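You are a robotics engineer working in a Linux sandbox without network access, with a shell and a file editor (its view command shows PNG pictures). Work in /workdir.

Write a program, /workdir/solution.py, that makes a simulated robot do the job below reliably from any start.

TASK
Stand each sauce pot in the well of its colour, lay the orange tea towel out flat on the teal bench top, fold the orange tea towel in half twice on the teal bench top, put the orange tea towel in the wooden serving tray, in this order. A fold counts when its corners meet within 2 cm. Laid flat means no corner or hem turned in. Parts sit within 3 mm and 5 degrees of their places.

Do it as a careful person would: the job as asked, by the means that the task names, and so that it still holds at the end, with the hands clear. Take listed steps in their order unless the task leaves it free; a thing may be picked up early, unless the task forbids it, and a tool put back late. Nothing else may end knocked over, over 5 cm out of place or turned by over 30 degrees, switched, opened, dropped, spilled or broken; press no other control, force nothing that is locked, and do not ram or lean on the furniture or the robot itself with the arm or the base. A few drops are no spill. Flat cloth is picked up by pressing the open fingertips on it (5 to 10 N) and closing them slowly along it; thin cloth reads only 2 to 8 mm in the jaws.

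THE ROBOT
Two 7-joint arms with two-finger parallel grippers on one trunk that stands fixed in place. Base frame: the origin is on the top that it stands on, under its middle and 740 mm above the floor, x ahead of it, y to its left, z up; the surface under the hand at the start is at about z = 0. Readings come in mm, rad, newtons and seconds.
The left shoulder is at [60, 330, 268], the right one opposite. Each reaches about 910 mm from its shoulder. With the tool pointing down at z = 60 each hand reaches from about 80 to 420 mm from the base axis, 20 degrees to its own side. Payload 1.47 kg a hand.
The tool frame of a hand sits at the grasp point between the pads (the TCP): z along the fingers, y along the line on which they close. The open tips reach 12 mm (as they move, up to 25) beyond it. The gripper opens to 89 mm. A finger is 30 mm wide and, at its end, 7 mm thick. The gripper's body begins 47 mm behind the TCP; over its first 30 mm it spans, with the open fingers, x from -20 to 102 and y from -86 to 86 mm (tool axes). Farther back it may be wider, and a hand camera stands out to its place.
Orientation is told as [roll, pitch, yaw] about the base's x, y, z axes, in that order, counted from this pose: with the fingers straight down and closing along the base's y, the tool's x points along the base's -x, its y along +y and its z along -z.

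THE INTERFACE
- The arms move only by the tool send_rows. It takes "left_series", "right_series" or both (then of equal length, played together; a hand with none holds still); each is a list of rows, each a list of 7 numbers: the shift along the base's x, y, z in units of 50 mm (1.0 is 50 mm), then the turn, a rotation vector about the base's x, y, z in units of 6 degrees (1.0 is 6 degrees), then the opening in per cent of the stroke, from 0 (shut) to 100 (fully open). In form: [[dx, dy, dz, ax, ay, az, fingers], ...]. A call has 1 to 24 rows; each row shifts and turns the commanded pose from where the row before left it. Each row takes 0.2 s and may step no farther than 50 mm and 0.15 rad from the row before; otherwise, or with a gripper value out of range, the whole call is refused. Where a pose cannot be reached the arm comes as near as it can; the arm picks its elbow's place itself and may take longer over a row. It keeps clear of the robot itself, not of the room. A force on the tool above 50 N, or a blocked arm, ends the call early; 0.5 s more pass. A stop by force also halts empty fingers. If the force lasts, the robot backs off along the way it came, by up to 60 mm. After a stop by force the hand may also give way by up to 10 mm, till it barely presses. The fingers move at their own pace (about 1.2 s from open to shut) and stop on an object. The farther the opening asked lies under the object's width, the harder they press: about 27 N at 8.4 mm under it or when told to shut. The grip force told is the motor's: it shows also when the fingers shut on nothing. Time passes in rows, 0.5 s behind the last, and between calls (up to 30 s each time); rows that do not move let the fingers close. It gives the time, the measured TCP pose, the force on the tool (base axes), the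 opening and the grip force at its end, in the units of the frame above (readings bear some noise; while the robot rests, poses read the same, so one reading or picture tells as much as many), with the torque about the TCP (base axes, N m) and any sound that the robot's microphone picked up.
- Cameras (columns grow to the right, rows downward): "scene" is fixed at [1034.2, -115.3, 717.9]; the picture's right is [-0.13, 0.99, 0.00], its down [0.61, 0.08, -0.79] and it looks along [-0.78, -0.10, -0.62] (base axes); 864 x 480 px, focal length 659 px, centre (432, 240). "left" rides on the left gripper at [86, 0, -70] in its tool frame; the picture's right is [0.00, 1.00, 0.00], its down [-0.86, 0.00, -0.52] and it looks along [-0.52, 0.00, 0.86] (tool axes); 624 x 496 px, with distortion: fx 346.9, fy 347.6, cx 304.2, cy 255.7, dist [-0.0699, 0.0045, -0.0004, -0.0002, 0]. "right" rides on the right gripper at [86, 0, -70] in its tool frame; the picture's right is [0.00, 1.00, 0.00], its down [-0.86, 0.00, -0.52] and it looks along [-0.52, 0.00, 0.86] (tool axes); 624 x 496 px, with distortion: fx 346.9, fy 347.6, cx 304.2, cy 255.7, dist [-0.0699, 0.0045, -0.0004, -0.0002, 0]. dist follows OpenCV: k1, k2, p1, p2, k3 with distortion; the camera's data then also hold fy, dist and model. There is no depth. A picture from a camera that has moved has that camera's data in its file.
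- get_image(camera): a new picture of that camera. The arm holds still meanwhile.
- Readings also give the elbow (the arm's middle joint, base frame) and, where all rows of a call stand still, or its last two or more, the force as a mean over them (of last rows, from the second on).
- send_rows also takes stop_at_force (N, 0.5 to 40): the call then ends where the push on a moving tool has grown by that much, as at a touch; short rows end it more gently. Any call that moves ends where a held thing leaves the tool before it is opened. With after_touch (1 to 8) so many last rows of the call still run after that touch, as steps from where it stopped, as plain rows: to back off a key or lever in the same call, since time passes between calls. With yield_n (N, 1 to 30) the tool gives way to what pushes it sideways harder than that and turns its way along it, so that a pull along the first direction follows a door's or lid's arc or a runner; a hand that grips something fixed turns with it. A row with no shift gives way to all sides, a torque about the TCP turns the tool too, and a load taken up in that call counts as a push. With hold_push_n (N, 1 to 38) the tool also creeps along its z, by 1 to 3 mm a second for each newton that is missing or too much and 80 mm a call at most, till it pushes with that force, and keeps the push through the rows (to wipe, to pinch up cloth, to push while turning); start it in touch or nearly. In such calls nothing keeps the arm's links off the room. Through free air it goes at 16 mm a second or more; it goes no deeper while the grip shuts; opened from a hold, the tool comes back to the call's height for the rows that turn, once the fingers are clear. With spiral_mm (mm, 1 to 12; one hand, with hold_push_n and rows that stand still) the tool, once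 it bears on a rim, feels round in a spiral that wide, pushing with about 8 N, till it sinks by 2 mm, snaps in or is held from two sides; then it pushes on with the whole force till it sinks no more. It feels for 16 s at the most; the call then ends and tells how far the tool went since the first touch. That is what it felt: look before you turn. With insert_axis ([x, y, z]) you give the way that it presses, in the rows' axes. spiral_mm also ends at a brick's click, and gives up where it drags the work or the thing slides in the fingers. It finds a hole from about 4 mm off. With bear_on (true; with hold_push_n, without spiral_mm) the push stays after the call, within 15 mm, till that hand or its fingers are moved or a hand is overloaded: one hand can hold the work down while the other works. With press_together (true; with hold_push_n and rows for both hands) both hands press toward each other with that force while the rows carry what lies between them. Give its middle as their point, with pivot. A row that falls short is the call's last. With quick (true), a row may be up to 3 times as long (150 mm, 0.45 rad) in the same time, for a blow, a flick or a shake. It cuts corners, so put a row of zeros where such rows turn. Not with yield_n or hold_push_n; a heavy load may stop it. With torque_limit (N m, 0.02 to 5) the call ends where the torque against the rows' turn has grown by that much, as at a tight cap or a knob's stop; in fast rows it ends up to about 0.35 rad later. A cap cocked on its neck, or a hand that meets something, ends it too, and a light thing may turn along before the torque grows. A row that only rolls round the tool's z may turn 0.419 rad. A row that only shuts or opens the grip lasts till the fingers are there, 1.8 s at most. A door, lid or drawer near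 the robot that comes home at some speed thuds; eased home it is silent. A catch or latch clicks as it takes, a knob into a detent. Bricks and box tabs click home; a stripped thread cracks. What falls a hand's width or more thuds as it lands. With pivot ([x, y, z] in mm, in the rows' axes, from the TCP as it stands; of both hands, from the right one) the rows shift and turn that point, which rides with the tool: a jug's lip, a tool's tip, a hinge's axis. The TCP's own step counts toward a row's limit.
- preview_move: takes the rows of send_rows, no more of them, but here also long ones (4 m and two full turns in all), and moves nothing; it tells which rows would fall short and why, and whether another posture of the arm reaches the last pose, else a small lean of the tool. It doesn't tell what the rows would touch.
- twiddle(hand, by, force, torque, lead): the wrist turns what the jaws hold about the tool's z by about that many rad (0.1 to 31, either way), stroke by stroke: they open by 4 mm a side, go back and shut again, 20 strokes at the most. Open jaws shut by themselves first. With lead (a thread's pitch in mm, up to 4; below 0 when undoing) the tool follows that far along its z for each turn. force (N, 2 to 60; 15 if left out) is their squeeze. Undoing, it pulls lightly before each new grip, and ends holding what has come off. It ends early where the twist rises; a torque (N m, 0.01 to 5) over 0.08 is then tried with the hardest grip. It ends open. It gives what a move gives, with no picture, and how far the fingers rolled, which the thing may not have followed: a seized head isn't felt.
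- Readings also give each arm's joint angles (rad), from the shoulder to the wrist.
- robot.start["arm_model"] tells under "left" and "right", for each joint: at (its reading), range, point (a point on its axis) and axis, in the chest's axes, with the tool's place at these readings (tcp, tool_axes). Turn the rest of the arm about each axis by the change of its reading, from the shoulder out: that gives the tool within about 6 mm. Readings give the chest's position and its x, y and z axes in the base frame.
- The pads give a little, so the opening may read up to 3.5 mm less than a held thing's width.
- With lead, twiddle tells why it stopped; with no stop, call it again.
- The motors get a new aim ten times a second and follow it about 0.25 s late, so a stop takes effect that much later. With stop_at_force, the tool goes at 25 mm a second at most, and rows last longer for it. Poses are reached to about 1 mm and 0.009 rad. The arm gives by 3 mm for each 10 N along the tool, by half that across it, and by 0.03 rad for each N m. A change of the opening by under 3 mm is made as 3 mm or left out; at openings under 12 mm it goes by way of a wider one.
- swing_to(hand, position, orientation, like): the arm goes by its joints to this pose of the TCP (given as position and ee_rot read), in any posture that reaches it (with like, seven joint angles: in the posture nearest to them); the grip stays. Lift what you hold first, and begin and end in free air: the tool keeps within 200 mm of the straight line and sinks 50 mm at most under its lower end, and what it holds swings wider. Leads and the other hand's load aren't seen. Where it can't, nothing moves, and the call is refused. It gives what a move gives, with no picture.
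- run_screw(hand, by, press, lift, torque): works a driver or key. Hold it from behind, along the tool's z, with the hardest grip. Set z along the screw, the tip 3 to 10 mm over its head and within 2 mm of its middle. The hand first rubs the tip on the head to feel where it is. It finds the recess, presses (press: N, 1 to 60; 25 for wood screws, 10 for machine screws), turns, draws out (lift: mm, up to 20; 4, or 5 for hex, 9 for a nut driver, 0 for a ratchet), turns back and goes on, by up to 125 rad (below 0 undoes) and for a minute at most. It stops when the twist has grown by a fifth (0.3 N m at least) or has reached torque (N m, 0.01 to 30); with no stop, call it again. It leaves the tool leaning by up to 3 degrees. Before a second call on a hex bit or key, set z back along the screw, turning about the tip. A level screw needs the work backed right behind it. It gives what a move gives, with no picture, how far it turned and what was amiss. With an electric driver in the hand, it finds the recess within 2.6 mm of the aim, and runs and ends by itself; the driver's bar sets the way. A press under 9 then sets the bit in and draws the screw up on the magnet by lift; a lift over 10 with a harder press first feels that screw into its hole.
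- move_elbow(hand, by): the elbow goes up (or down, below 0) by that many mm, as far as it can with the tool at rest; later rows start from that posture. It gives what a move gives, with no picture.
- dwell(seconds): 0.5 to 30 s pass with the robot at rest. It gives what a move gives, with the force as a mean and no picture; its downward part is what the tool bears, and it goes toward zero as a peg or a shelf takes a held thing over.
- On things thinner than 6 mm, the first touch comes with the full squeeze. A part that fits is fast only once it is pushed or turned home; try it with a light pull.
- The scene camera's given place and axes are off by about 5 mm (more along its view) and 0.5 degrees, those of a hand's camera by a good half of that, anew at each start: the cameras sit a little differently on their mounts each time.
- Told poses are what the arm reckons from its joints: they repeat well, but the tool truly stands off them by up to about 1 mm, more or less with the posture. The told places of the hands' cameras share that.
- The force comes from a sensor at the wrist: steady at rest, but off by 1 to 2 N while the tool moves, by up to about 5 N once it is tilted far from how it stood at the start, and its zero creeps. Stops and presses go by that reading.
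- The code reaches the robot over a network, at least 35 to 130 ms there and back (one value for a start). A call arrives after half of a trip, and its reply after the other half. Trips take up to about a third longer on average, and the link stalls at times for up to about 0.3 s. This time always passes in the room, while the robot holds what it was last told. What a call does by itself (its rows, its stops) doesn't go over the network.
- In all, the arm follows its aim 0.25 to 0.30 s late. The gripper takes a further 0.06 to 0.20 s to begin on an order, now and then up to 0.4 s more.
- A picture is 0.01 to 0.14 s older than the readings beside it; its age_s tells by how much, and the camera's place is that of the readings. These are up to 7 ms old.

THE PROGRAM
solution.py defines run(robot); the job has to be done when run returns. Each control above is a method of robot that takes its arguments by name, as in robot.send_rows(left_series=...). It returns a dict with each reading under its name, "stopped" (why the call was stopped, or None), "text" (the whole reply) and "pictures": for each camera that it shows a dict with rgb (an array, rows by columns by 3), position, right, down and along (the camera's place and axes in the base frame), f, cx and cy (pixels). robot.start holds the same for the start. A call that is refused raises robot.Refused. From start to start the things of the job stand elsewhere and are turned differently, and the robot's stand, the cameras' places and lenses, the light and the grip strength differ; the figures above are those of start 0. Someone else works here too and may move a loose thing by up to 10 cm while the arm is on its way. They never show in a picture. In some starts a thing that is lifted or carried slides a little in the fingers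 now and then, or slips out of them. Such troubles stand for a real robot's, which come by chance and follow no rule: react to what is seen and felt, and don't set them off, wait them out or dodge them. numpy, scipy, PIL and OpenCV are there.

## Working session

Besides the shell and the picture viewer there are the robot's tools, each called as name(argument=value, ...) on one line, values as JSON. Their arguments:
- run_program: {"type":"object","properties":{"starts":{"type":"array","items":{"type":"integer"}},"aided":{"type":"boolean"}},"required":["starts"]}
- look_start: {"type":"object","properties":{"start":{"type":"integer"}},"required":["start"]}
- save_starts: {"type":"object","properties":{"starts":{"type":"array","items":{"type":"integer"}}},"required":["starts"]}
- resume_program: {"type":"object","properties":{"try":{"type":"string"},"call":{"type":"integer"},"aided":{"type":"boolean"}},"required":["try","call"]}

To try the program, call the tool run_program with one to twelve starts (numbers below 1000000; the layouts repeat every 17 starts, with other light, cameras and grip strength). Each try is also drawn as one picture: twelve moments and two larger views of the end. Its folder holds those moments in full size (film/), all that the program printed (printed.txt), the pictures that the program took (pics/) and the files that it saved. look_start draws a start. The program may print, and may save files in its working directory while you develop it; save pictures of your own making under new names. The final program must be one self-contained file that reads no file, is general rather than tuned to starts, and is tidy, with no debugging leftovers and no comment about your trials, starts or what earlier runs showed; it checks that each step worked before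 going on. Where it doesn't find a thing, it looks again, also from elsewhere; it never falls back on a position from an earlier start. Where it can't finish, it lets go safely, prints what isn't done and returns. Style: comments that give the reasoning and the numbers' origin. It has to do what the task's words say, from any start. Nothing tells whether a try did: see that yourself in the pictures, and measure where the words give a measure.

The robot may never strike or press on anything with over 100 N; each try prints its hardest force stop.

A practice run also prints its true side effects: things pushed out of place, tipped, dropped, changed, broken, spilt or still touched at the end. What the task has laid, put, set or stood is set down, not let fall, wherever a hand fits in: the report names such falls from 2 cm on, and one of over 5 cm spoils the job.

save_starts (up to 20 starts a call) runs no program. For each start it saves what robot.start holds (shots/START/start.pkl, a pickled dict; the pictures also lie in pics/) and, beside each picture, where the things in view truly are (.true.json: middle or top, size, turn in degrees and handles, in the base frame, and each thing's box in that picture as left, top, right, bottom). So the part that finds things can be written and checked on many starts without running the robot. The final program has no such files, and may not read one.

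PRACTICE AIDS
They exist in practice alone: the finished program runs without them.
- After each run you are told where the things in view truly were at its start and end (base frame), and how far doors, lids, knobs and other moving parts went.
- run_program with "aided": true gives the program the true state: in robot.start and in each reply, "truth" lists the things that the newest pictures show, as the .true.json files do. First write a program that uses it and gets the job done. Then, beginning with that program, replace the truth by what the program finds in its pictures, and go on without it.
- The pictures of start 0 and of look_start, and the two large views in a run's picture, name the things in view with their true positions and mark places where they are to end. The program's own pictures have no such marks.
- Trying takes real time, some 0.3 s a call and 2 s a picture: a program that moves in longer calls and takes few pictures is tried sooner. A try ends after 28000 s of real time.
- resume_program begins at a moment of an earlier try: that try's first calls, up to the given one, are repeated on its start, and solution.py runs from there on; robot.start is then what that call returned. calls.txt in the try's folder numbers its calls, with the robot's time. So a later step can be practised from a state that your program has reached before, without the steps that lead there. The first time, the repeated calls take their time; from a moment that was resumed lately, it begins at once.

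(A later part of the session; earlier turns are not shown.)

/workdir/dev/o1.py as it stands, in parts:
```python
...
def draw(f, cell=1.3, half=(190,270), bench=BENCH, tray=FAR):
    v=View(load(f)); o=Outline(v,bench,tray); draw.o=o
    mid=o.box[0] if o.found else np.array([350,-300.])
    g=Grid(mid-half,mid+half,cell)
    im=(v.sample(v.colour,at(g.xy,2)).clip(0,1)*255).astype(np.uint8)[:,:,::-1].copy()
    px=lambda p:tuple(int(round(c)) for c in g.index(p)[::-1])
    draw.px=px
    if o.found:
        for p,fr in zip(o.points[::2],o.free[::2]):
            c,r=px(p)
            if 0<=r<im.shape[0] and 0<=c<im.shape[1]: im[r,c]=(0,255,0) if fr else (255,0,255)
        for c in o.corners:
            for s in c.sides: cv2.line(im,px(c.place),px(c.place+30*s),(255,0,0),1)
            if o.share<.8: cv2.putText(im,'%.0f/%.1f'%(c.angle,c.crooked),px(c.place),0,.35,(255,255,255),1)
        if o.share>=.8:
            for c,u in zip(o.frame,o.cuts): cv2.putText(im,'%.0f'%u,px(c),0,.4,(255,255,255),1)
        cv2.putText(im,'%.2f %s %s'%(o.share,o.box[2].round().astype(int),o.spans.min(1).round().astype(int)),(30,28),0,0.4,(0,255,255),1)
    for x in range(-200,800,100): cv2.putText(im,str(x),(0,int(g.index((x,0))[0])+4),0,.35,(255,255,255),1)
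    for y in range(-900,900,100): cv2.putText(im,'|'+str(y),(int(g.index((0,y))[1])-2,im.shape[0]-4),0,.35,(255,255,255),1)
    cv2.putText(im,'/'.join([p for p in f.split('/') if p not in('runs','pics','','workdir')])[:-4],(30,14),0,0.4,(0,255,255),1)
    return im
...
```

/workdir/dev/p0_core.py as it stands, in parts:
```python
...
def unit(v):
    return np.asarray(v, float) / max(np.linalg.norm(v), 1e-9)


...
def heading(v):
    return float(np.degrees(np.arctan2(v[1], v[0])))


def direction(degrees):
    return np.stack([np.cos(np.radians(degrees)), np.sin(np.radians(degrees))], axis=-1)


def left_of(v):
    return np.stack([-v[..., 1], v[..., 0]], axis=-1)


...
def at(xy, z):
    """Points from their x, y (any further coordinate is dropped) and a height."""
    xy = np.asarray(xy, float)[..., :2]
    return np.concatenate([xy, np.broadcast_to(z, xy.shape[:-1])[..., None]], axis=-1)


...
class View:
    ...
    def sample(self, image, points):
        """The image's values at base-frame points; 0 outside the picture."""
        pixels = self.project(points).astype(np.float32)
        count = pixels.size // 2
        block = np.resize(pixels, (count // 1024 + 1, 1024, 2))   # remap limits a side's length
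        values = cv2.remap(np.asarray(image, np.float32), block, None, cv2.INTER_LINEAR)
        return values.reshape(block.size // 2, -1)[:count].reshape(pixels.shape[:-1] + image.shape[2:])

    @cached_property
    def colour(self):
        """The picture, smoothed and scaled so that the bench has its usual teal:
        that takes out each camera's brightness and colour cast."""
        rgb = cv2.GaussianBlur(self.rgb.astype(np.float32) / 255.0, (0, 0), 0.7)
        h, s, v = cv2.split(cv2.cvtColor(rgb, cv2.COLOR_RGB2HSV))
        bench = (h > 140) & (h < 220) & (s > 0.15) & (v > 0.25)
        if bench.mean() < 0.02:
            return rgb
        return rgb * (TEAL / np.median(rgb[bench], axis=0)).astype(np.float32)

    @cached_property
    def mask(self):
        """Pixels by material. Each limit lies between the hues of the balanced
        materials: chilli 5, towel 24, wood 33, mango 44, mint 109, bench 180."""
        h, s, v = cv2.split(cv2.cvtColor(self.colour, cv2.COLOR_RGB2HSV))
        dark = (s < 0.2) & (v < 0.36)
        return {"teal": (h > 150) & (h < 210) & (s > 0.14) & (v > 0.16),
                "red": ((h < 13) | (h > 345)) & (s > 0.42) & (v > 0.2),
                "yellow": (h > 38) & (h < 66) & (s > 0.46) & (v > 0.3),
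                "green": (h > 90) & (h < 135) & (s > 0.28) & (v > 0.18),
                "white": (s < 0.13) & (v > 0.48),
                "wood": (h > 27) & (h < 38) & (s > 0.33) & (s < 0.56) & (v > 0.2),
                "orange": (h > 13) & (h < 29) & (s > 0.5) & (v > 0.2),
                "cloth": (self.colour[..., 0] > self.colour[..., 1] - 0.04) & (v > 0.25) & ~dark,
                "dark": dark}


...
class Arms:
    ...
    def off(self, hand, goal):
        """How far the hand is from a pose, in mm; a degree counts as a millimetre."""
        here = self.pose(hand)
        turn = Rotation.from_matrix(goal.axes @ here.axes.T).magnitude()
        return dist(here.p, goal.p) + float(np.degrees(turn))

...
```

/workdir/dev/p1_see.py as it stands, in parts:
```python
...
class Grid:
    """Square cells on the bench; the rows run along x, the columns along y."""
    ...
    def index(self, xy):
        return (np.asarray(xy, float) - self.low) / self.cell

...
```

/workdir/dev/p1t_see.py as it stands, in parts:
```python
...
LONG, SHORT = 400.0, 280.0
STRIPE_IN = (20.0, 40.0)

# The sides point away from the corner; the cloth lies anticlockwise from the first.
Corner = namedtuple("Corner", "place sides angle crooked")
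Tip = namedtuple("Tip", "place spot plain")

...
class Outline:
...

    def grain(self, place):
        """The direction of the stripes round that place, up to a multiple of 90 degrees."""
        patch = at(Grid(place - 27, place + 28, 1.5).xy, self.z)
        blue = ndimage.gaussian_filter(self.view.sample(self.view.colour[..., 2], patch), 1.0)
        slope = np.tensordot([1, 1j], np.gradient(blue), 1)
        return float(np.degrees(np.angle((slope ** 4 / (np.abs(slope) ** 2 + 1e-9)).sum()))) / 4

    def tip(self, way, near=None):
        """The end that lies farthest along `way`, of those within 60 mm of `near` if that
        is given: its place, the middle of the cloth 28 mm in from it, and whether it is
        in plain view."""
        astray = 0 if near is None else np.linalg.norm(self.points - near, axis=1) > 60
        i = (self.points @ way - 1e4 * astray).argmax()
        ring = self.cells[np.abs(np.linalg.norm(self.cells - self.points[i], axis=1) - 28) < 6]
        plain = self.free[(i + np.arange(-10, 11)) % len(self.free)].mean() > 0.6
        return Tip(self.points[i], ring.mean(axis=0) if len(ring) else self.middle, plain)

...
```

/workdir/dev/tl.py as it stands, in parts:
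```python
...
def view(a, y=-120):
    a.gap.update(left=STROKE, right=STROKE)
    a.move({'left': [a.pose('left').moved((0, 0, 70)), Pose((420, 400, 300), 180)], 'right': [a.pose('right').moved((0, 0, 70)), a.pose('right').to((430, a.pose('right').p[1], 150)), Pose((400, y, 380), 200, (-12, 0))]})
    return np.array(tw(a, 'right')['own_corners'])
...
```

```bash
cd /workdir; python3 - <<'E'
p='/workdir/dev/p0_core.py'; s=open(p).read()
s=s.replace('''    @cached_property
    def mask(self):
        """Pixels by material. Each limit lies between the hues of the balanced
        materials: chilli 5, towel 24, wood 33, mango 44, mint 109, bench 180."""''','''    @cached_property
    def pale(self):
        """Blue over green: mango 0.4, towel 0.53, wood 0.72, the towel's stripes 0.87.
        Unlike the hue, that also holds where a bright picture's red is cut off."""
        return self.colour[..., 2] / np.maximum(self.colour[..., 1], 0.02)

    @cached_property
    def mask(self):
        """Pixels by material. Each limit lies between the hues of the balanced
        materials: chilli 5, towel 24, wood 33, mango 44, mint 109, bench 180."""''')
s=s.replace('''"orange": (h > 13) & (h < 29) & (s > 0.5) & (v > 0.2),''','''"orange": (h > 13) & (v > 0.2) & ((h < 29) & (s > 0.5) | (h < 41) & (np.abs(self.pale - 0.55) < 0.08)),''')
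open(p,'w').write(s)
p='/workdir/dev/p1t_see.py'; s=open(p).read()
a=s.index('    def grain(self'); b=s.index('    def tip(self')
s=s[:a]+'''    def weave(self, origin, along, inward, turns, span, cell):
        """Fits the stripes of flat cloth in a patch beside a hem. The patch's `cell` is
        given along the hem and inward, from a corner or a stripe's end at `origin`. It may
        shift by `span` mm and turn. Returns the correlation, the origin and the turn."""
        u, v = Grid(*np.transpose(cell), 3.0).xy.reshape(-1, 2).T
        near = np.minimum(np.abs((u + 20) % STRIPE_PITCH - 20), np.abs(v % STRIPE_PITCH - 20))
        stripes = (5.5 - near).clip(0, 3)
        stripes = unit(stripes - stripes.mean())
        shifts = Grid((-span, -span), (span + 1, span + 1), 2.0).xy.reshape(-1, 2)
        fits = []
        for turn in turns:
            axes = np.array([along, inward]) @ direction([turn, turn + 90])
            pale = self.view.sample(self.view.pale, at(origin + shifts[:, None] + np.c_[u, v] @ axes, self.z)).clip(0.5, 0.9)
            pale -= pale.mean(axis=1, keepdims=True)
            scores = pale @ stripes / (np.linalg.norm(pale, axis=1) + 0.2)
            fits.append((float(scores.max()), origin + shifts[scores.argmax()], axes))
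        return max(fits, key=lambda f: f[0])

    @cached_property
    def hems(self):
        """The long hems that start at a true corner, told from a fold's corner by the
        stripes, each followed from stripe to stripe as far as it lies flat and uncovered."""
        hems = []
        for corner in self.corners:
            a, b = corner.sides
            middle = heading(unit(a) + unit(b))
            fits = [self.weave(corner.place, *direction([middle - s, middle + s]), range(-15, 16, 5), 6, ((6, 58), (4, 50)))
                    for s in (45, -45)]
            score, origin, axes = max(fits, key=lambda f: f[0])
            if score < 0.6 or abs(corner.angle - 90) > 30:
                continue
            marks, first = [origin, origin + STRIPE_PITCH * axes[0]], axes
            while len(marks) < 10:
                fit, place, turned = self.weave(marks[-1] + STRIPE_PITCH * axes[0], *axes, (-6, -3, 0, 3, 6), 4, ((-26, 20), (4, 38)))
                if fit < 0.62:
                    break
                marks.append(place)
                axes = turned
            hems.append(Hem(np.array(marks), first, axes, score))
        return hems

'''+s[b:]
s=s.replace('''STRIPE_IN = (20.0, 40.0)
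''','''STRIPE_IN, STRIPE_PITCH = (20.0, 40.0), 40.0
''').replace('''Tip = namedtuple''','''Hem = namedtuple("Hem", "marks first last score")
Tip = namedtuple''')
open(p,'w').write(s)
p='/workdir/dev/o1.py'; s=open(p).read()
a=s.index("        for c in o.corners:"); b=s.index("        if o.share>=.8:")
s=s[:a]+'''        for c in o.corners: cv2.circle(im,px(c.place),2,(255,0,0),-1)
        for h in o.hems:
            for m in h.marks: cv2.circle(im,px(m+6*h.first[1]*(1+(h.first[0]@left_of(h.first[1])>0))),2,(0,0,0) if h.first[0]@left_of(h.first[1])>0 else (255,255,0),-1)
            cv2.putText(im,'%.2f/%d'%(h.score,len(h.marks)),px(h.marks[0]),0,.35,(255,255,255),1)
'''+s[b:]
open(p,'w').write(s)
E
export OMP_NUM_THREADS=1; time python3 dev/pv.py v/a.png 6 2.2 '^STATE|^options' 031_start34 031_start36 031_start39
```

```text
real	0m20.609s
user	0m19.051s
sys	0m1.742s
```

View /workdir/v/a.png

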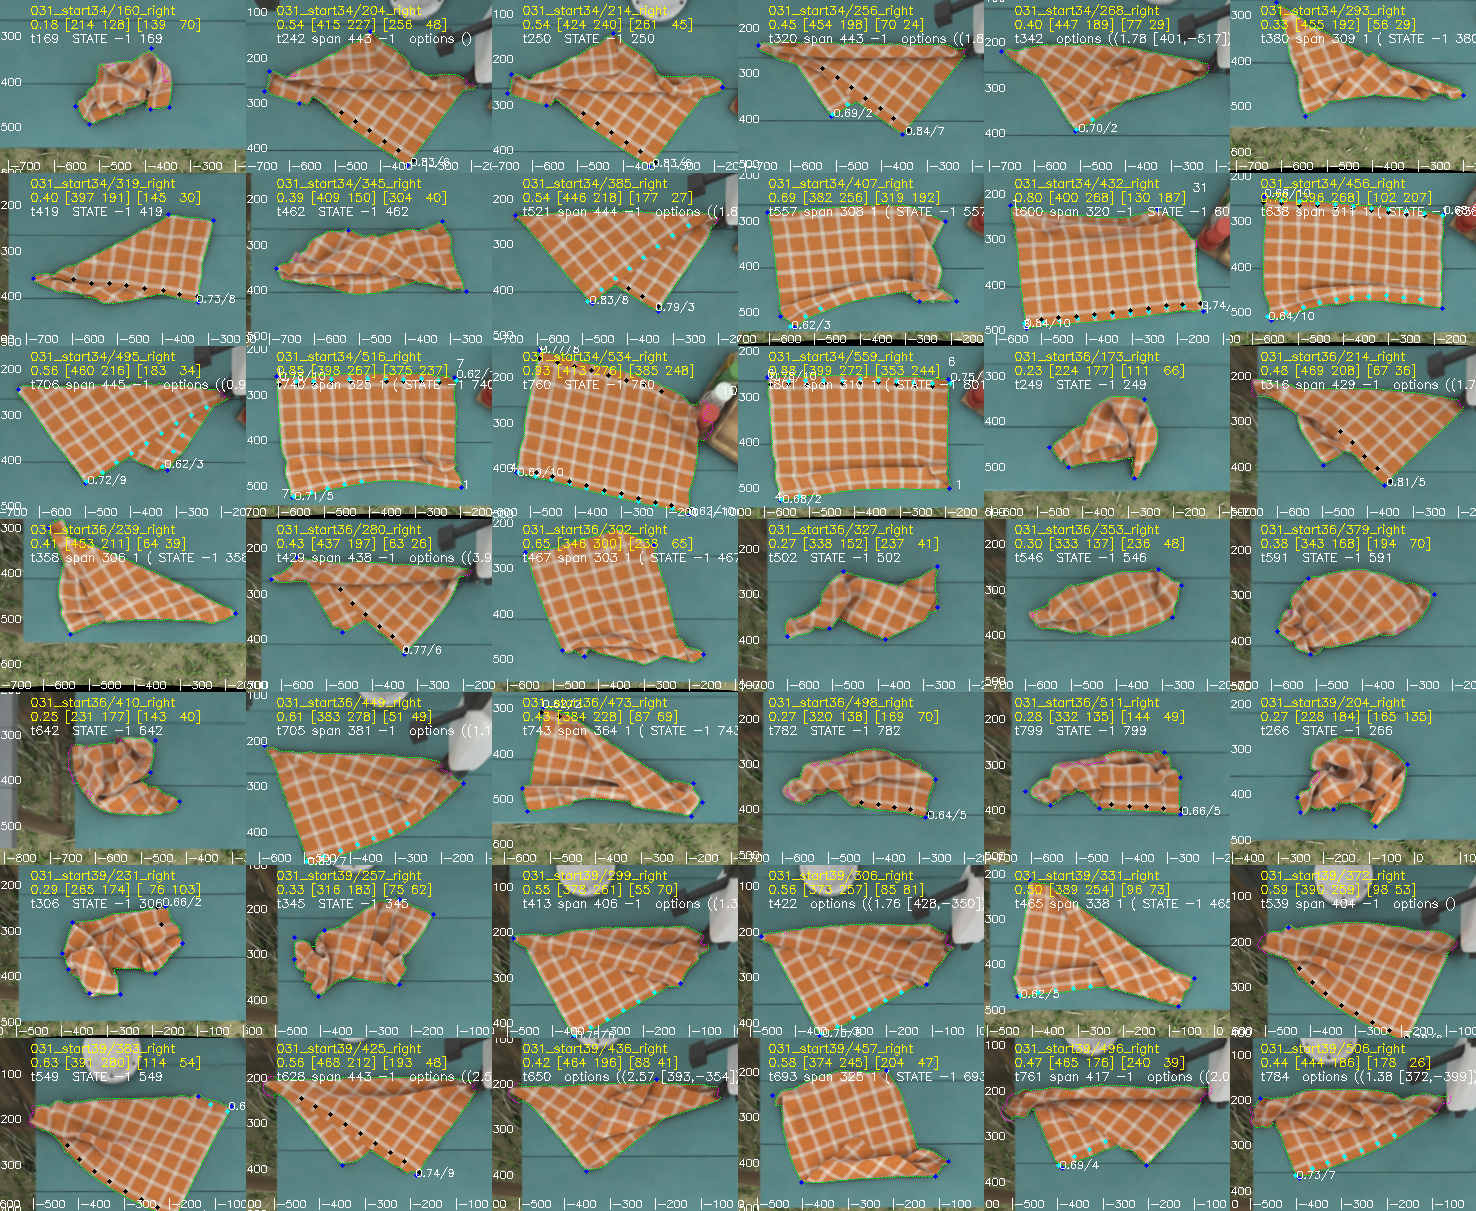

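```bash
cd /workdir/dev; wc -l p*.py dbg.py e*.py xl.py; cat p4_towel.py
```

```text
   358 p0_core.py
   217 p1_see.py
   203 p1t_see.py
   226 p2_room.py
   396 p3_pots.py
   719 p4_towel.py
    16 pl.py
    22 pv.py
    63 dbg.py
    38 e1.py
    30 e2.py
     6 e3.py
     2 e4.py
     7 e5.py
     2 e6.py
     8 e7.py
    43 xl.py
  2356 total


# ------------------------------------------------------------ handling cloth

AHEAD = np.array([1.0, 0.0])
PINCH_GAP = 40.0
# A pinch leaves a lasting kink in an edge that it takes along. So a hem is pinched a
# whole gap inside, and three finger half-widths from its end.
HEM_IN, END_IN = 40.0, 45.0


def dip_of(pose, way):
    """The angle by which the finger that is ahead along `way` stands lower than the other."""
    return pose.lean[1] * (-1 if way @ direction(pose.yaw + 90) > 0 else 1)


def dipped(pose, place, gap, way, dip):
    """The hand turned to that dip, with its lower fingertip at the height of `place`."""
    pose = Pose(place, pose.yaw, (pose.lean[0], dip_of(Pose(place, pose.yaw, (0, dip)), way)))
    return pose.moved((gap / 2 + 7) * abs(np.sin(np.radians(dip))) * UP - tip_length(gap) * pose.axes[:, 2])


class ClothHands(PotJob):
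    """Pinching, lifting and laying. The lead hand is the one on the towel's side of
    the bench, the aid is the other. Places are those of the fingertips."""

    def choose_sides(self):
        if not self.heap:
            self.survey()
        if not self.heap:
            raise GiveUp("the towel was not found")
        self.lead = "right" if self.heap[0][1] < self.tray.middle[1] else "left"
        self.aid = other(self.lead)
        self.side = np.array([0.0, np.sign(self.shoulder[self.lead][1])])
        self.yaw = heading(-self.side)   # both hands close across the towel's length
        self.last_seen, self.heap = np.array(self.heap[0][:2]), []
        self.middle = self.work_area()

    def tips(self, hand):
        pose = self.pose(hand)
        return pose.p + tip_length(self.opening(hand)) * pose.axes[:, 2]

    def tips_allowed(self, hand, place):
        """The robot keeps a hand 190 mm from the other arm's shoulder, and off its own foot."""
        return (dist(place[:2], self.shoulder[other(hand)][:2]) > (200 if place[2] > 130 else 188)
                and dist(place[:2], self.shoulder[hand][:2]) > 135)

    def tips_at(self, hand, place, yaw, gap=0.0):
        """The pose with the fingertips there that leans least, from or toward the shoulder."""
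        if not self.tips_allowed(hand, place):
            return None
        outward = direction(self.bearing(hand, place))
        best, least = None, np.inf
        for lean in sorted(range(-44, 57, 4), key=abs):
            if abs(lean) >= least:
                break
            pose = Pose.leaning(np.zeros(3), yaw, lean * outward)
            pose = pose.to(place - tip_length(gap) * pose.axes[:, 2])
            # Two hands on one cloth cannot stop to swivel, so the elbow needs room to drift.
            cost = abs(lean) + max(0.0, REAR_PLANNED + 70 - self.rear(hand, pose)) / 2
            if cost < least and self.in_reach(hand, pose):
                best, least = pose, cost
        return best

    def pinch_pose(self, hand, place, yaw, gap=PINCH_GAP, roll=0.0):
        """The hand just over the cloth, in reach also 65 mm higher. It may lean a little,
        but only about the line on which it closes, so that both tips press alike."""
        for lean in (0, -7, 7, -14, 14, -21, 21) if self.tips_allowed(hand, at(place, 0)) else ():
            pose = Pose(np.zeros(3), yaw, (lean, roll))
            pose = pose.to(at(place, 10) - tip_length(gap) * pose.axes[:, 2])
            if self.in_reach(hand, pose) and self.in_reach(hand, pose.moved(65 * UP)) and self.clearance(pose, gap) > 3:
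                return pose
        return None

    def either_way(self, hand, place, yaw, gap=PINCH_GAP):
        """The same for a pinch on its own, where a half turn of the hand makes no difference."""
        poses = filter(None, (self.pinch_pose(hand, place, yaw + turn, gap) for turn in (0, 180)))
        return min(poses, key=lambda p: abs(p.lean[0]), default=None)

    @staticmethod
    def lay_path(middle, way, short=0.0):
        """Where the line between the hands goes to lay the towel round `middle`; `way` is 1
        for a drag away from the robot and -1 for one toward it. The cloth hangs 220 mm, and
        its lower hem lands tucked under unless it is then dragged on for some 50 mm. The
        path ends 42 mm up, before the hem in the hands touches. It may be cut `short`."""
        end = middle + way * (SHORT / 2 - HEM_IN - 20) * AHEAD
        start = end - way * (270 - short) * AHEAD
        return [at(start, 275), at(start, 240), at(end, 42)]

    def work_area(self):
        """The middle of the best place for the flat towel: inside the bench, clear of
        the tray and the arms' feet, and in easy reach of both hands."""
        def cramp(middle):
            flat = rectangle(middle, 0, np.array([SHORT, LONG]))
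            start = middle + 160 * AHEAD
            swept = np.concatenate([np.linspace(p - LONG / 2 * self.side, p + LONG / 2 * self.side, 9)
                                    for p in np.linspace(start, middle - SHORT / 2 * AHEAD, 5)])
            margins = (depth_in(self.bench, flat).min() + 20, self.room_at(at(swept, 5)),
                       depth_in(self.bench, start) + 25, depth_in(self.bench, middle + 260 * self.side) + 20)
            return sum(max(0.0, 55 - m) ** 2 for m in margins) / 40

        def strain(middle):
            points = [at(middle + x * AHEAD, z) for x, z in ((180, 260), (-130, 5), (-145, 260), (140, 5))]
            goals = [(hand, point + at(s * self.side, 0)) for point in points
                     for hand, s in ((self.aid, -170), (self.lead, 155), (self.lead, 250))]
            goals += [(hand, at(middle + s * self.side + x * AHEAD, z)) for x in (-110, 110) for z in (5, 70)
                      for hand, s in ((self.aid, -160), (self.lead, 160))]
            goals += [(self.lead, at(middle + x * AHEAD, 5)) for x in (-70, 70)]
            poses = [self.tips_at(hand, place, self.yaw) for hand, place in goals]
            return sum(60 if p is None else np.linalg.norm(p.lean) / (4 if p.p[2] < 150 else 8) for p in poses)

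        places = [p for p in self.bench_places(15.0) if p[0] > 280 and -30 < p @ self.side < 520
                  and depth_in(self.bench, p) > SHORT / 2]
        costs = np.array([cramp(p) for p in places])
        best, least = None, np.inf
        for k in np.argsort(costs):
            if costs[k] >= least:
                break
            total = costs[k] + strain(places[k])
            best, least = (places[k], total) if total < least else (best, least)
        if best is None:
            raise GiveUp("no room was found to spread the towel")
        LOG("area", 1, best, least, cramp(best))
        return best

    def tip_poses(self, paths):
        """Poses that take the fingertips through way points, given for each hand as
        (place, yaw); None if one of them is out of reach."""
        here = {h: np.r_[self.tips(h), self.pose(h).yaw] for h in paths}
        poses = {h: [] for h in paths}
        for goals in zip(*paths.values()):
            there = {h: np.r_[p, self.unwound(h, Pose(p, yaw)).yaw] for h, (p, yaw) in zip(paths, goals)}
            # The lean that keeps a pose in reach changes along the way.
            count = int(max(dist(here[h], there[h]) for h in paths) / 70) + 1
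            for h in paths:
                poses[h] += [self.tips_at(h, x[:3], x[3], self.gap[h]) for x in np.linspace(here[h], there[h], count + 1)[1:]]
            here = there
        return poses if all(map(all, poses.values())) else None

    def go(self, paths, step=48.0, **options):
        """Moves the fingertips through such way points; tells whether they got there. An
        elbow is not swivelled while the cloth may be taut between the hands."""
        poses = self.tip_poses(paths)
        if poses is None:
            LOG("   UNREACHABLE", [(h, [p for p, _ in path]) for h, path in paths.items()])
            return False
        for hand in poses:
            if not self.has_cloth(other(hand)):
                self.prepare(hand, poses[hand])
        return not self.move(poses, step, **options) and all(self.off(h, poses[h][-1]) < 15 for h in poses)

    def haul(self, paths, step=48.0):
        """The same with cloth in the hands; tells also whether they still have it."""
        return self.go(paths, step) and all(map(self.has_cloth, paths))

    def shifted(self, hands, *steps):
        """Way points for these hands alike, from (shift along the bench, height) pairs."""
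        return {h: [(at(self.tips(h)[:2] + shift, z), self.pose(h).yaw) for shift, z in steps] for h in hands}

    def lift(self, hands, z, step=30.0):
        return self.go({h: [(at(self.tips(h), max(z, self.tips(h)[2])), self.pose(h).yaw)] for h in hands}, step)

    def has_cloth(self, hand):
        return self.gap[hand] == 0 and self.opening(hand) > 1.2   # one layer reads 2.5 mm

    def stand_off(self, hand):
        """Takes an empty hand just out of the towel's space, toward its own side."""
        outward = self.side if hand == self.lead else -self.side
        place = at((420, self.last_seen[1]) + 370 * outward, 230)
        if (self.tips(hand) - place)[:2] @ outward < -20:
            self.gap[hand] = PINCH_GAP
            goal = self.tips_at(hand, place, self.yaw, PINCH_GAP)
            if goal is None or not self.travel(hand, goal):
                self.park(hand)

    def see_from(self, hand, place, distance, yaw=180.0, z=2.0):
        """The towel's outline from above that place; by default with the picture's long
        side along the towel's length."""
        self.gap[hand] = STROKE
        for turn, lean in itertools.product((0, 20, -20, 45, -45), (0, 12, -12, -24, -36)):
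            twist = wrap(yaw + turn - self.bearing(hand, place) - 180)
            pose = self.viewpoint(hand, at(place, z), distance, twist, lean)
            if self.in_reach(hand, pose) and self.clearance(pose, STROKE) > 10 and self.travel(hand, pose):
                return self.outline_now(hand, z)
        self.park(hand)
        return None

    def outline_now(self, hand, z=2.0):
        seen = Outline(self.look(hand), self.bench, self.tray, z)
        LOG("  pic", "#%d" % self.pics, hand, "t", self.now["time"], seen.found and (seen.share, seen.box, seen.spans.min(1), seen.spans.max(1), seen.cuts, seen.free.mean()), TRUE(self, "towel"))
        return seen if seen.found else None

    def see_towel(self, distance=480.0, z=2.0):
        """The whole towel; it is looked for again if it is not, or only partly, in view."""
        seen = None
        for attempt in range(3):
            self.stand_off(self.aid)
            seen = self.see_from(self.lead, self.last_seen, distance + 30 * attempt, z=z)
            if seen is not None:
                moved, self.last_seen = dist(seen.middle, self.last_seen), seen.middle
                if seen.free.mean() > 0.8 and moved < 70 or moved < 25:
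                    return seen
            elif attempt < 2:
                self.survey()
                self.choose_sides()
        if seen is None:
            raise GiveUp("the towel was not found")
        return seen

    def come_down(self, poses, gap, seen=None):
        """Takes the hands to these poses from above. Just before, a look tells whether
        the towel still lies as it was `seen`, since someone may have moved it."""
        self.gap.update(dict.fromkeys(poses, gap))
        if not all(pose and self.travel(h, pose.moved(65 * UP)) for h, pose in poses.items()):
            LOG("   no come_down", [(h, p and p.p) for h, p in poses.items()])
            return False
        if seen is not None and not seen.still_fits(self.look(list(poses)[-1])):
            LOG("   MOVED")
            return False
        return not self.move(poses, 20.0)

    def rub(self, hands, push, way, *steps):
        """Presses the tips down with that force, which takes a second, and keeps it through
        the steps. Each is (run along `way`, gap, dip, count of rows)."""
        series = {}
        for hand in hands:
            here = self.pose(hand)
            states = [np.array([0.0, self.gap[hand], dip_of(here, way)])] * 6
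            for run, gap, dip, count in steps:
                states += list(np.linspace(states[-1], (states[-1][0] + run, gap, dip), count + 1)[1:])
            poses = [dipped(here, at(run * way, 0), gap, way, dip) for run, gap, dip in states]
            series[hand] = [row(a, b, state[1]) for a, b, state in zip(poses, poses[1:], states[1:])]
            self.gap[hand] = states[-1][1]
        return not self.send(series, hold_push_n=push)

    def close_on(self, hands, way=AHEAD, steps=((0.0, 0.0, 0.0, 4),), least=1.2, push=7.0):
        """Presses the open tips on the cloth with 7 N and closes them slowly along it. Tells
        whether each hand then reads at least that much cloth; if not, all let go."""
        self.rub(hands, push, way, *steps)
        LOG("  pinch", [(h, self.tips(h), self.pose(h).yaw, self.opening(h)) for h in hands], self.now["time"])
        caught = all(self.opening(h) > least for h in hands)
        if not caught:
            self.release(hands)
        return caught

    def pinch(self, poses, seen=None):
        return self.come_down(poses, PINCH_GAP, seen) and self.close_on(poses)

    def release(self, hands, slide=(0.0, 0.0), gap=44.0):
        """Opens the fingers, strokes the pinched ridge out along `slide`, and lifts."""
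        if any(self.gap[h] == 0 for h in hands):
            self.grip(dict.fromkeys(hands, gap))
        if np.any(slide):
            any(self.go(self.shifted(hands, (part * slide, 7)), 16.0) for part in (1.0, 0.5))
        if not self.lift(hands, 85.0, 40.0):
            self.move({h: self.pose(h).moved(-50 * self.pose(h).axes[:, 2]) for h in hands}, 40.0)

    def drop_all(self):
        """Lowers whatever cloth the hands hold, if they can in the work area, and lets go."""
        held = [h for h in HANDS if self.gap[h] == 0]
        if not held:
            return
        if any(self.has_cloth(h) and self.tips(h)[2] > 45 for h in held):
            shift = at(self.middle - np.mean([self.tips(h)[:2] for h in held], axis=0), 0)
            self.go({h: [(self.tips(h) + shift, self.pose(h).yaw)] for h in held})
        low = [h for h in held if self.has_cloth(h) and self.tips(h)[2] > 20]
        if low and self.room_at(np.array([at(self.tips(h), 18) for h in low])) > 25:
            self.go(self.shifted(low, (0.0, 18)), 30.0)
        self.release(held, gap=60.0)


# ------------------------------------------------------ laying the towel flat

def corner_flaw(corner, toward):
    """Near 0 for a square corner with straight sides, one of which runs toward the place."""
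    skew = min(abs(wrap(heading(side) - heading(toward - corner.place))) for side in corner.sides)
< truncated lines 296-472 >
...     goal = held + 0.95 * dist(spot, held) * unit(self.side + aside * AHEAD)
                path = self.shifted([self.lead], (0.2 * (goal - spot), 50), (0.8 * (goal - spot), 50), (goal - spot, 22))
                if self.tip_poses(path):
                    self.go(path, 30.0)
                    break
            self.release([self.lead])
        return True

    def by_opposite_corners(self):
        """From a trailed towel to one laid from a long hem. Where its trailing end lies too
        near to be the opposite corner, the towel is put down; that end is then a better one."""
        seen = self.see_from(self.aid, self.middle - 100 * self.side, 380.0, self.yaw - 45 * self.side[1])
        length = dist(seen.tip(-self.side).place, self.tips(self.lead)[:2]) if seen else 0.0
        LOG("  length", length)
        if length < 300 or not self.take_end(self.aid, seen, -self.side):
            end = max((self.middle + s * self.side for s in range(140, 330, 20)),
                      key=lambda p: min(depth_in(self.bench, p), 70) + p @ self.side / 10)
            self.trailed = self.go({self.lead: [(at(end, 18), self.yaw)]}, 35.0)
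            return
        if not (self.spread(-1) and self.haul(self.shifted(HANDS, (-25 * AHEAD, 8)), 20.0)):
            return
        self.release([self.lead])
        held = self.tips(self.aid)[:2]
        seen, corner = self.free_corner(held)
        if corner is not None and self.uncover(seen, held, corner):
            seen, corner = self.free_corner(held)
        if corner is not None:
            ends = sorted((corner, held), key=lambda p: p[1])
            if self.pinch({self.lead: self.hem_poses(*ends)[self.lead]}):
                self.lay_by_hem(1)

    def drag_out(self, seen, across):
        """Unrolls a hem that is tucked under, by dragging the towel away from it: the
        tucked strip stays behind on the bench. A strip takes twice its width to unroll."""
        frame = seen.frame
        sides = [(frame[k], frame[(k + 1) % 4]) for k in ((0, 2) if across else (1, 3))]
        a, b = max(sides, key=lambda s: seen.hem_share(*s, STRIPE_IN[not across]) + self.chance.uniform(0, 0.15))
        outward = -left_of(unit(b - a))
        spot = (a + b) / 2 - 30 * outward
        hand = self.lead if outward @ self.side > 0 else self.aid
        poses = self.hem_poses(a, b) if across else {hand: self.either_way(hand, spot, heading(outward) + 90)}
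        if not all(poses.values()):
            return False

        def possible(run):
            ends = {h: pose.moved(at(run * outward, 0)) for h, pose in poses.items()}
            return self.room_at(at(np.linspace(a, b, 9) + run * outward, 5)) > 5 and all(
                self.tips_allowed(h, p.p) and self.in_reach(h, p) and depth_in(self.bench, p.p) > 18 for h, p in ends.items())

        wanted = min(2 * flaws(seen)[int(across)] + 40, 100)
        run = next(filter(possible, np.arange(wanted, 19.0, -10.0)), None)
        LOG("TIDY drag", across, outward, wanted, run, [seen.hem_share(*s, STRIPE_IN[not across]) for s in sides], self.now["time"])
        if run is None or not self.come_down(poses, 12.0, seen):
            return False
        self.rub(poses, 4.0, (run * outward, 12.0, int(run / 9) + 1))
        self.release(poses)
        return True

    def stroke_corner(self, seen, k):
        """Strokes a corner that is turned over on top back out, and presses its kink flat."""
        before, corner, after = seen.frame[[k - 1, k, (k + 1) % 4]]
        outward = unit(unit(corner - before) + unit(corner - after))
        edge = seen.points[seen.nearest(corner)]
        reach = seen.cuts[k] + 18
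        hand = self.lead if (corner - seen.middle) @ self.side > 0 else self.aid
        pose = self.either_way(hand, edge - reach * outward, heading(outward) + 90, 12.0)
        LOG("TIDY corner", hand, edge, seen.cuts[k], self.now["time"])
        if not self.come_down({hand: pose}, 12.0, seen):
            return False
        self.go(self.shifted([hand], (0.0, 6), (reach * outward, 6)), 9.0)
        self.rub([hand], 5.0, (6 * outward, 12.0, 2))
        self.release([hand])
        return True

    def tidy(self, seen):
        """Works on a small flaw of a towel that lies open; tells whether there was one to try."""
        lacking = flaws(seen)
        for k in (1, 0, 2, 3, 4, 5) if seen.share > 0.8 and lacking.max() < 45 else ():
            if lacking[k] and self.tidied.count(k) < (3 if k == 1 else 1):
                self.tidied.append(k)
                if self.stroke_corner(seen, k - 2) if k > 1 else self.drag_out(seen, k == 1):
                    return True
        return False

    def flatten(self, seen):
        """One step toward a flat towel. Where lays from a hem lead nowhere, it starts afresh."""
        trailed, self.trailed = self.trailed, False
        if self.tidy(seen):
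            return
        hem = len(self.lays) < (6 if seen.share > 0.8 else 3) and self.long_hem(seen)
        LOG("FLATTEN", "hem" if hem else "trailed" if trailed else "heap", self.now["time"])
        if hem:
            # A corner that stroking did not mend is turned under; on the other face it is on top.
            lacking = flaws(seen)
            if self.pinch(hem[0], seen):
                self.lay_by_hem(hem[1], turn_over=lacking[:2].max() < 8 and lacking[2:].any())
            else:
                self.lays.append(hem[1])
        else:
            self.lays = []
            if self.take_end(self.lead, seen, -self.side if trailed else self.best_end(seen)) and self.trail():
                self.by_opposite_corners()


# ------------------------------------------------- folding and putting it away

def is_folded(seen, times):
    """Whether the outline is that of the towel folded so many times. Where two corners
    miss each other by 20 mm, a side grows by half of that, or an end by all of it."""
    if times == 0:
        return not flaws(seen).any()
    size = np.array([LONG / times, SHORT / 2])
    return (np.all(seen.spans.max(axis=1) < size + (14, 12)) and np.all(seen.spans.min(axis=1) > size - 28)
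            and seen.cuts.max() < 22)


class TowelJob(Flatten):
    """Folds the flat towel and puts it in the tray."""

    def fold_lengthwise(self, seen):
        """Pinched at both ends of its middle line and lifted, the two halves hang side by
        side, and they stay so when the towel is laid down with a drag."""
        middle, yaw, size = seen.box
        along = direction(yaw) * np.sign(direction(yaw) @ self.side)
        poses = {}
        for hand, sign in ((self.aid, -1), (self.lead, 1)):
            rim = seen.points[(seen.points - middle) @ along * sign > size[0] / 2 - 60]
            across = (rim - middle) @ left_of(along)
            spot = middle + sign * (size[0] / 2 - 18) * along + (across.min() + across.max()) / 2 * left_of(along)
            poses[hand] = self.pinch_pose(hand, spot, heading(-along))
        if not self.pinch(poses, seen):
            return
        # The cloth hangs 125 mm. It is turned square to the bench on the way up.
        half = dist(*(self.tips(h)[:2] for h in HANDS)) / 2 * self.side
        crease = self.last_seen = self.middle - 67 * AHEAD

        def both(*steps):
            return {h: [(at(crease + back * AHEAD + sign * half, z), self.yaw) for back, z in steps]
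                    for h, sign in ((self.aid, -1), (self.lead, 1))}

        if (self.lift(HANDS, 165.0, 25.0) and self.haul(both((170, 165)), 25.0)
                and self.haul(both((150, 125), (0, 7)), 16.0)):
            self.release(HANDS, -45 * AHEAD, 32.0)
            self.last_seen = self.middle

    def edge_pose(self, hand, edge, inward, gap, turn):
        """The hand astride the middle of an end, its outer finger 6 mm beside the cloth.
        It rolls a little, so that this finger gets down to the lowest layer."""
        return self.pinch_pose(hand, edge + (gap / 2 - 6) * inward, heading(inward) + turn, gap, -1.5 * np.sign(turn))

    def pinch_edge(self, hand, pose, inward, gap, seen):
        """The hand slides as it closes, so that the inner finger stands still and the
        outer one sweeps up all layers. One layer alone reads under 4 mm."""
        return self.come_down({hand: pose}, gap, seen) and self.close_on([hand], gap / 2 * inward, least=4.5)

    def fold_across(self, seen):
        """Takes the lead's end of the strip over to the other end, on a flat arc. The 34 mm
        curled up in the fingers spring open when they let go, and the end then comes to
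        lie 54 mm past where they were."""
        middle, yaw, size = seen.box
        way = -direction(yaw) * np.sign(direction(yaw) @ self.side)
        length = seen.spans[0].mean()
        start, end = middle - (length / 2 - 32) * way, middle + (length / 2 - 54) * way
        radius = dist(start, end) / 2
        arc = [at(start + radius * (1 - x) * way, 16 + 0.75 * radius * z) for x, z in direction(np.arange(20.0, 181.0, 20.0))]
        plans = []
        for hand, turn in itertools.product(HANDS, (90, -90)):
            take = self.edge_pose(hand, middle - length / 2 * way, way, PINCH_GAP, turn)
            poses = [take and self.tips_at(hand, p, take.yaw) for p in arc]
            if all(poses):
                plans.append((sum(np.linalg.norm(p.lean) + abs(self.twist(hand, p)) / 20 for p in poses), hand, take))
        if not plans:
            raise GiveUp("no hand reaches both ends of the towel to fold it")
        _, hand, take = min(plans, key=lambda p: p[0])
        self.stand_off(other(hand))
        if self.pinch_edge(hand, take, way, PINCH_GAP, seen) and self.haul({hand: [(p, take.yaw) for p in arc]}, 25.0):
            self.release([hand])
            self.last_seen = middle + length / 4 * way

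    def put_in_tray(self, seen):
        """Held by the middle of its open end, the folded towel hangs 150 mm with all layers
        in the fingers. It is laid along the tray, which is 30 mm longer than it. Tells
        whether it was lifted."""
        middle, yaw, size = seen.box
        inward = direction(yaw) * np.sign(direction(yaw) @ self.side)
        edge, gap = middle - size[0] / 2 * inward, 56.0
        up = [at(edge + run * inward, z) for run, z in ((78, 90), (175, 215), (175, 255))]
        plans = []
        for hand, sign, turn in itertools.product(HANDS, (-1, 1), (90, -90)):
            way = sign * direction(self.tray.yaw)
            take, yaw = self.edge_pose(hand, edge, inward, gap, turn), heading(-way) + turn
            down = [at(self.tray.middle + run * way, FLOOR_Z + z) for run, z in ((-98, 250), (-98, 168), (-111, 154), (53, 16))]
            poses = [take and self.tips_at(hand, p, y) for path, y in ((up, take and take.yaw), (down, yaw)) for p in path]
            if all(poses) and self.clearance(poses[-1].moved(25 * UP), gap) > 0:
                leans = [np.linalg.norm(p.lean) for p in [take] + poses]
                swing = abs(self.twist(hand, poses[3]) - self.twist(hand, take))
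                plans.append((2 * (leans[0] + leans[-1]) + np.mean(leans) + 8 * (sign > 0) + swing / 20, hand, take, yaw, down))
        if not plans:
            raise GiveUp("no hand reaches both the towel and the tray")
        _, hand, take, yaw, down = min(plans, key=lambda p: p[0])
        LOG("TRAY", hand, edge, take.yaw, yaw, down[-1], _, self.now["time"])
        self.park(other(hand))
        if not self.pinch_edge(hand, take, inward, gap, seen):
            return False
        if self.haul({hand: [(p, take.yaw) for p in up]}, 25.0):
            DEBUG_LOOK(self)
            self.load[hand] = np.array(list(itertools.product((-75, 75), (0,), (60, 130, 200))), float)
            over = self.travel(hand, self.tips_at(hand, down[0], yaw), 30.0)
            self.load[hand] = np.zeros((0, 3))
            if over and self.haul({hand: [(p, yaw) for p in down[1:]]}, 14.0):
                self.release([hand], gap=gap)
        return True

    def see_tray(self):
        """The towel's outline in the tray, or None if it is not there."""
        hand = self.nearer_hand(self.tray.middle)
        self.park(other(hand))
        self.gap[hand] = STROKE
        view = self.look_at(hand, at(self.tray.middle, FLOOR_Z), 340.0)
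        seen = view and Outline(view, self.tray.box, None, FLOOR_Z + 8)
        LOG("  pic", "#%d" % self.pics, hand, "t", self.now["time"], seen and seen.found and (seen.share, seen.box, seen.spans.min(1), seen.spans.max(1), seen.cuts, depth_in(self.tray.box, seen.points).min()), TRUE(self, "towel"))
        return seen if seen and seen.found and seen.share > 0.04 else None

    def take_from_tray(self, seen):
        """Lifts a towel that did not land well back onto the bench."""
        spot = min(seen.cells, key=lambda p: dist(p, self.tray.middle))
        for hand in (self.lead, self.aid):
            low = self.tips_at(hand, at(spot, FLOOR_Z + 6), self.bearing(hand, spot) + 180, PINCH_GAP)
            self.gap[hand] = PINCH_GAP
            self.park(other(hand))
            if low and self.travel(hand, low.moved(90 * UP)):
                self.move({hand: low}, 6.0, stop_at_force=6.0)
                if self.close_on([hand]):
                    self.last_seen = self.middle - 80 * self.side
                    self.lift([hand], 420.0)
                    goal = self.tips_at(hand, at(self.last_seen, 420), self.bearing(hand, self.last_seen) + 180)
                    if goal and self.travel(hand, goal):
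                        self.go(self.shifted([hand], (0.0, 60)), 30.0)
                        self.go(self.shifted([hand], (0.0, 20)), 10.0, stop_at_force=6.0)
                        self.release([hand], gap=60.0)
                return

    def do_towel(self):
        """Each round looks at the towel and does what its state calls for. `folds` is the
        number of folds last seen done, -1 while the towel has not been seen flat."""
        self.choose_sides()
        folds = -1
        for _ in range(70):
            seen = self.see_towel(*[(480.0, 2.0), (460.0, 5.0), (330.0, 8.0), (330.0, 8.0)][folds + 1])
            folds = next((n for n in (folds + 1, folds) if 0 <= n <= 2 and is_folded(seen, n)), -1)
            LOG("STATE", folds, self.now["time"])
            if folds < 2:
                (self.flatten, self.fold_lengthwise, self.fold_across)[folds + 1](seen)
            elif self.refind_tray() and self.put_in_tray(seen):
                self.drop_all()
                seen = self.see_tray()
                if seen and np.abs(seen.box[2] - (LONG / 2, SHORT / 2)).max() < 20:
                    LOG("END", self.now["time"], TRUE(self, "towel"))
                    return
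                if seen:
                    self.take_from_tray(seen)
            self.drop_all()
            DEBUG_LIMIT(self)
        raise GiveUp("the towel is not " + ("laid flat", "folded", "folded twice", "in the tray")[folds + 1])

    def refind_tray(self):
        return True
```

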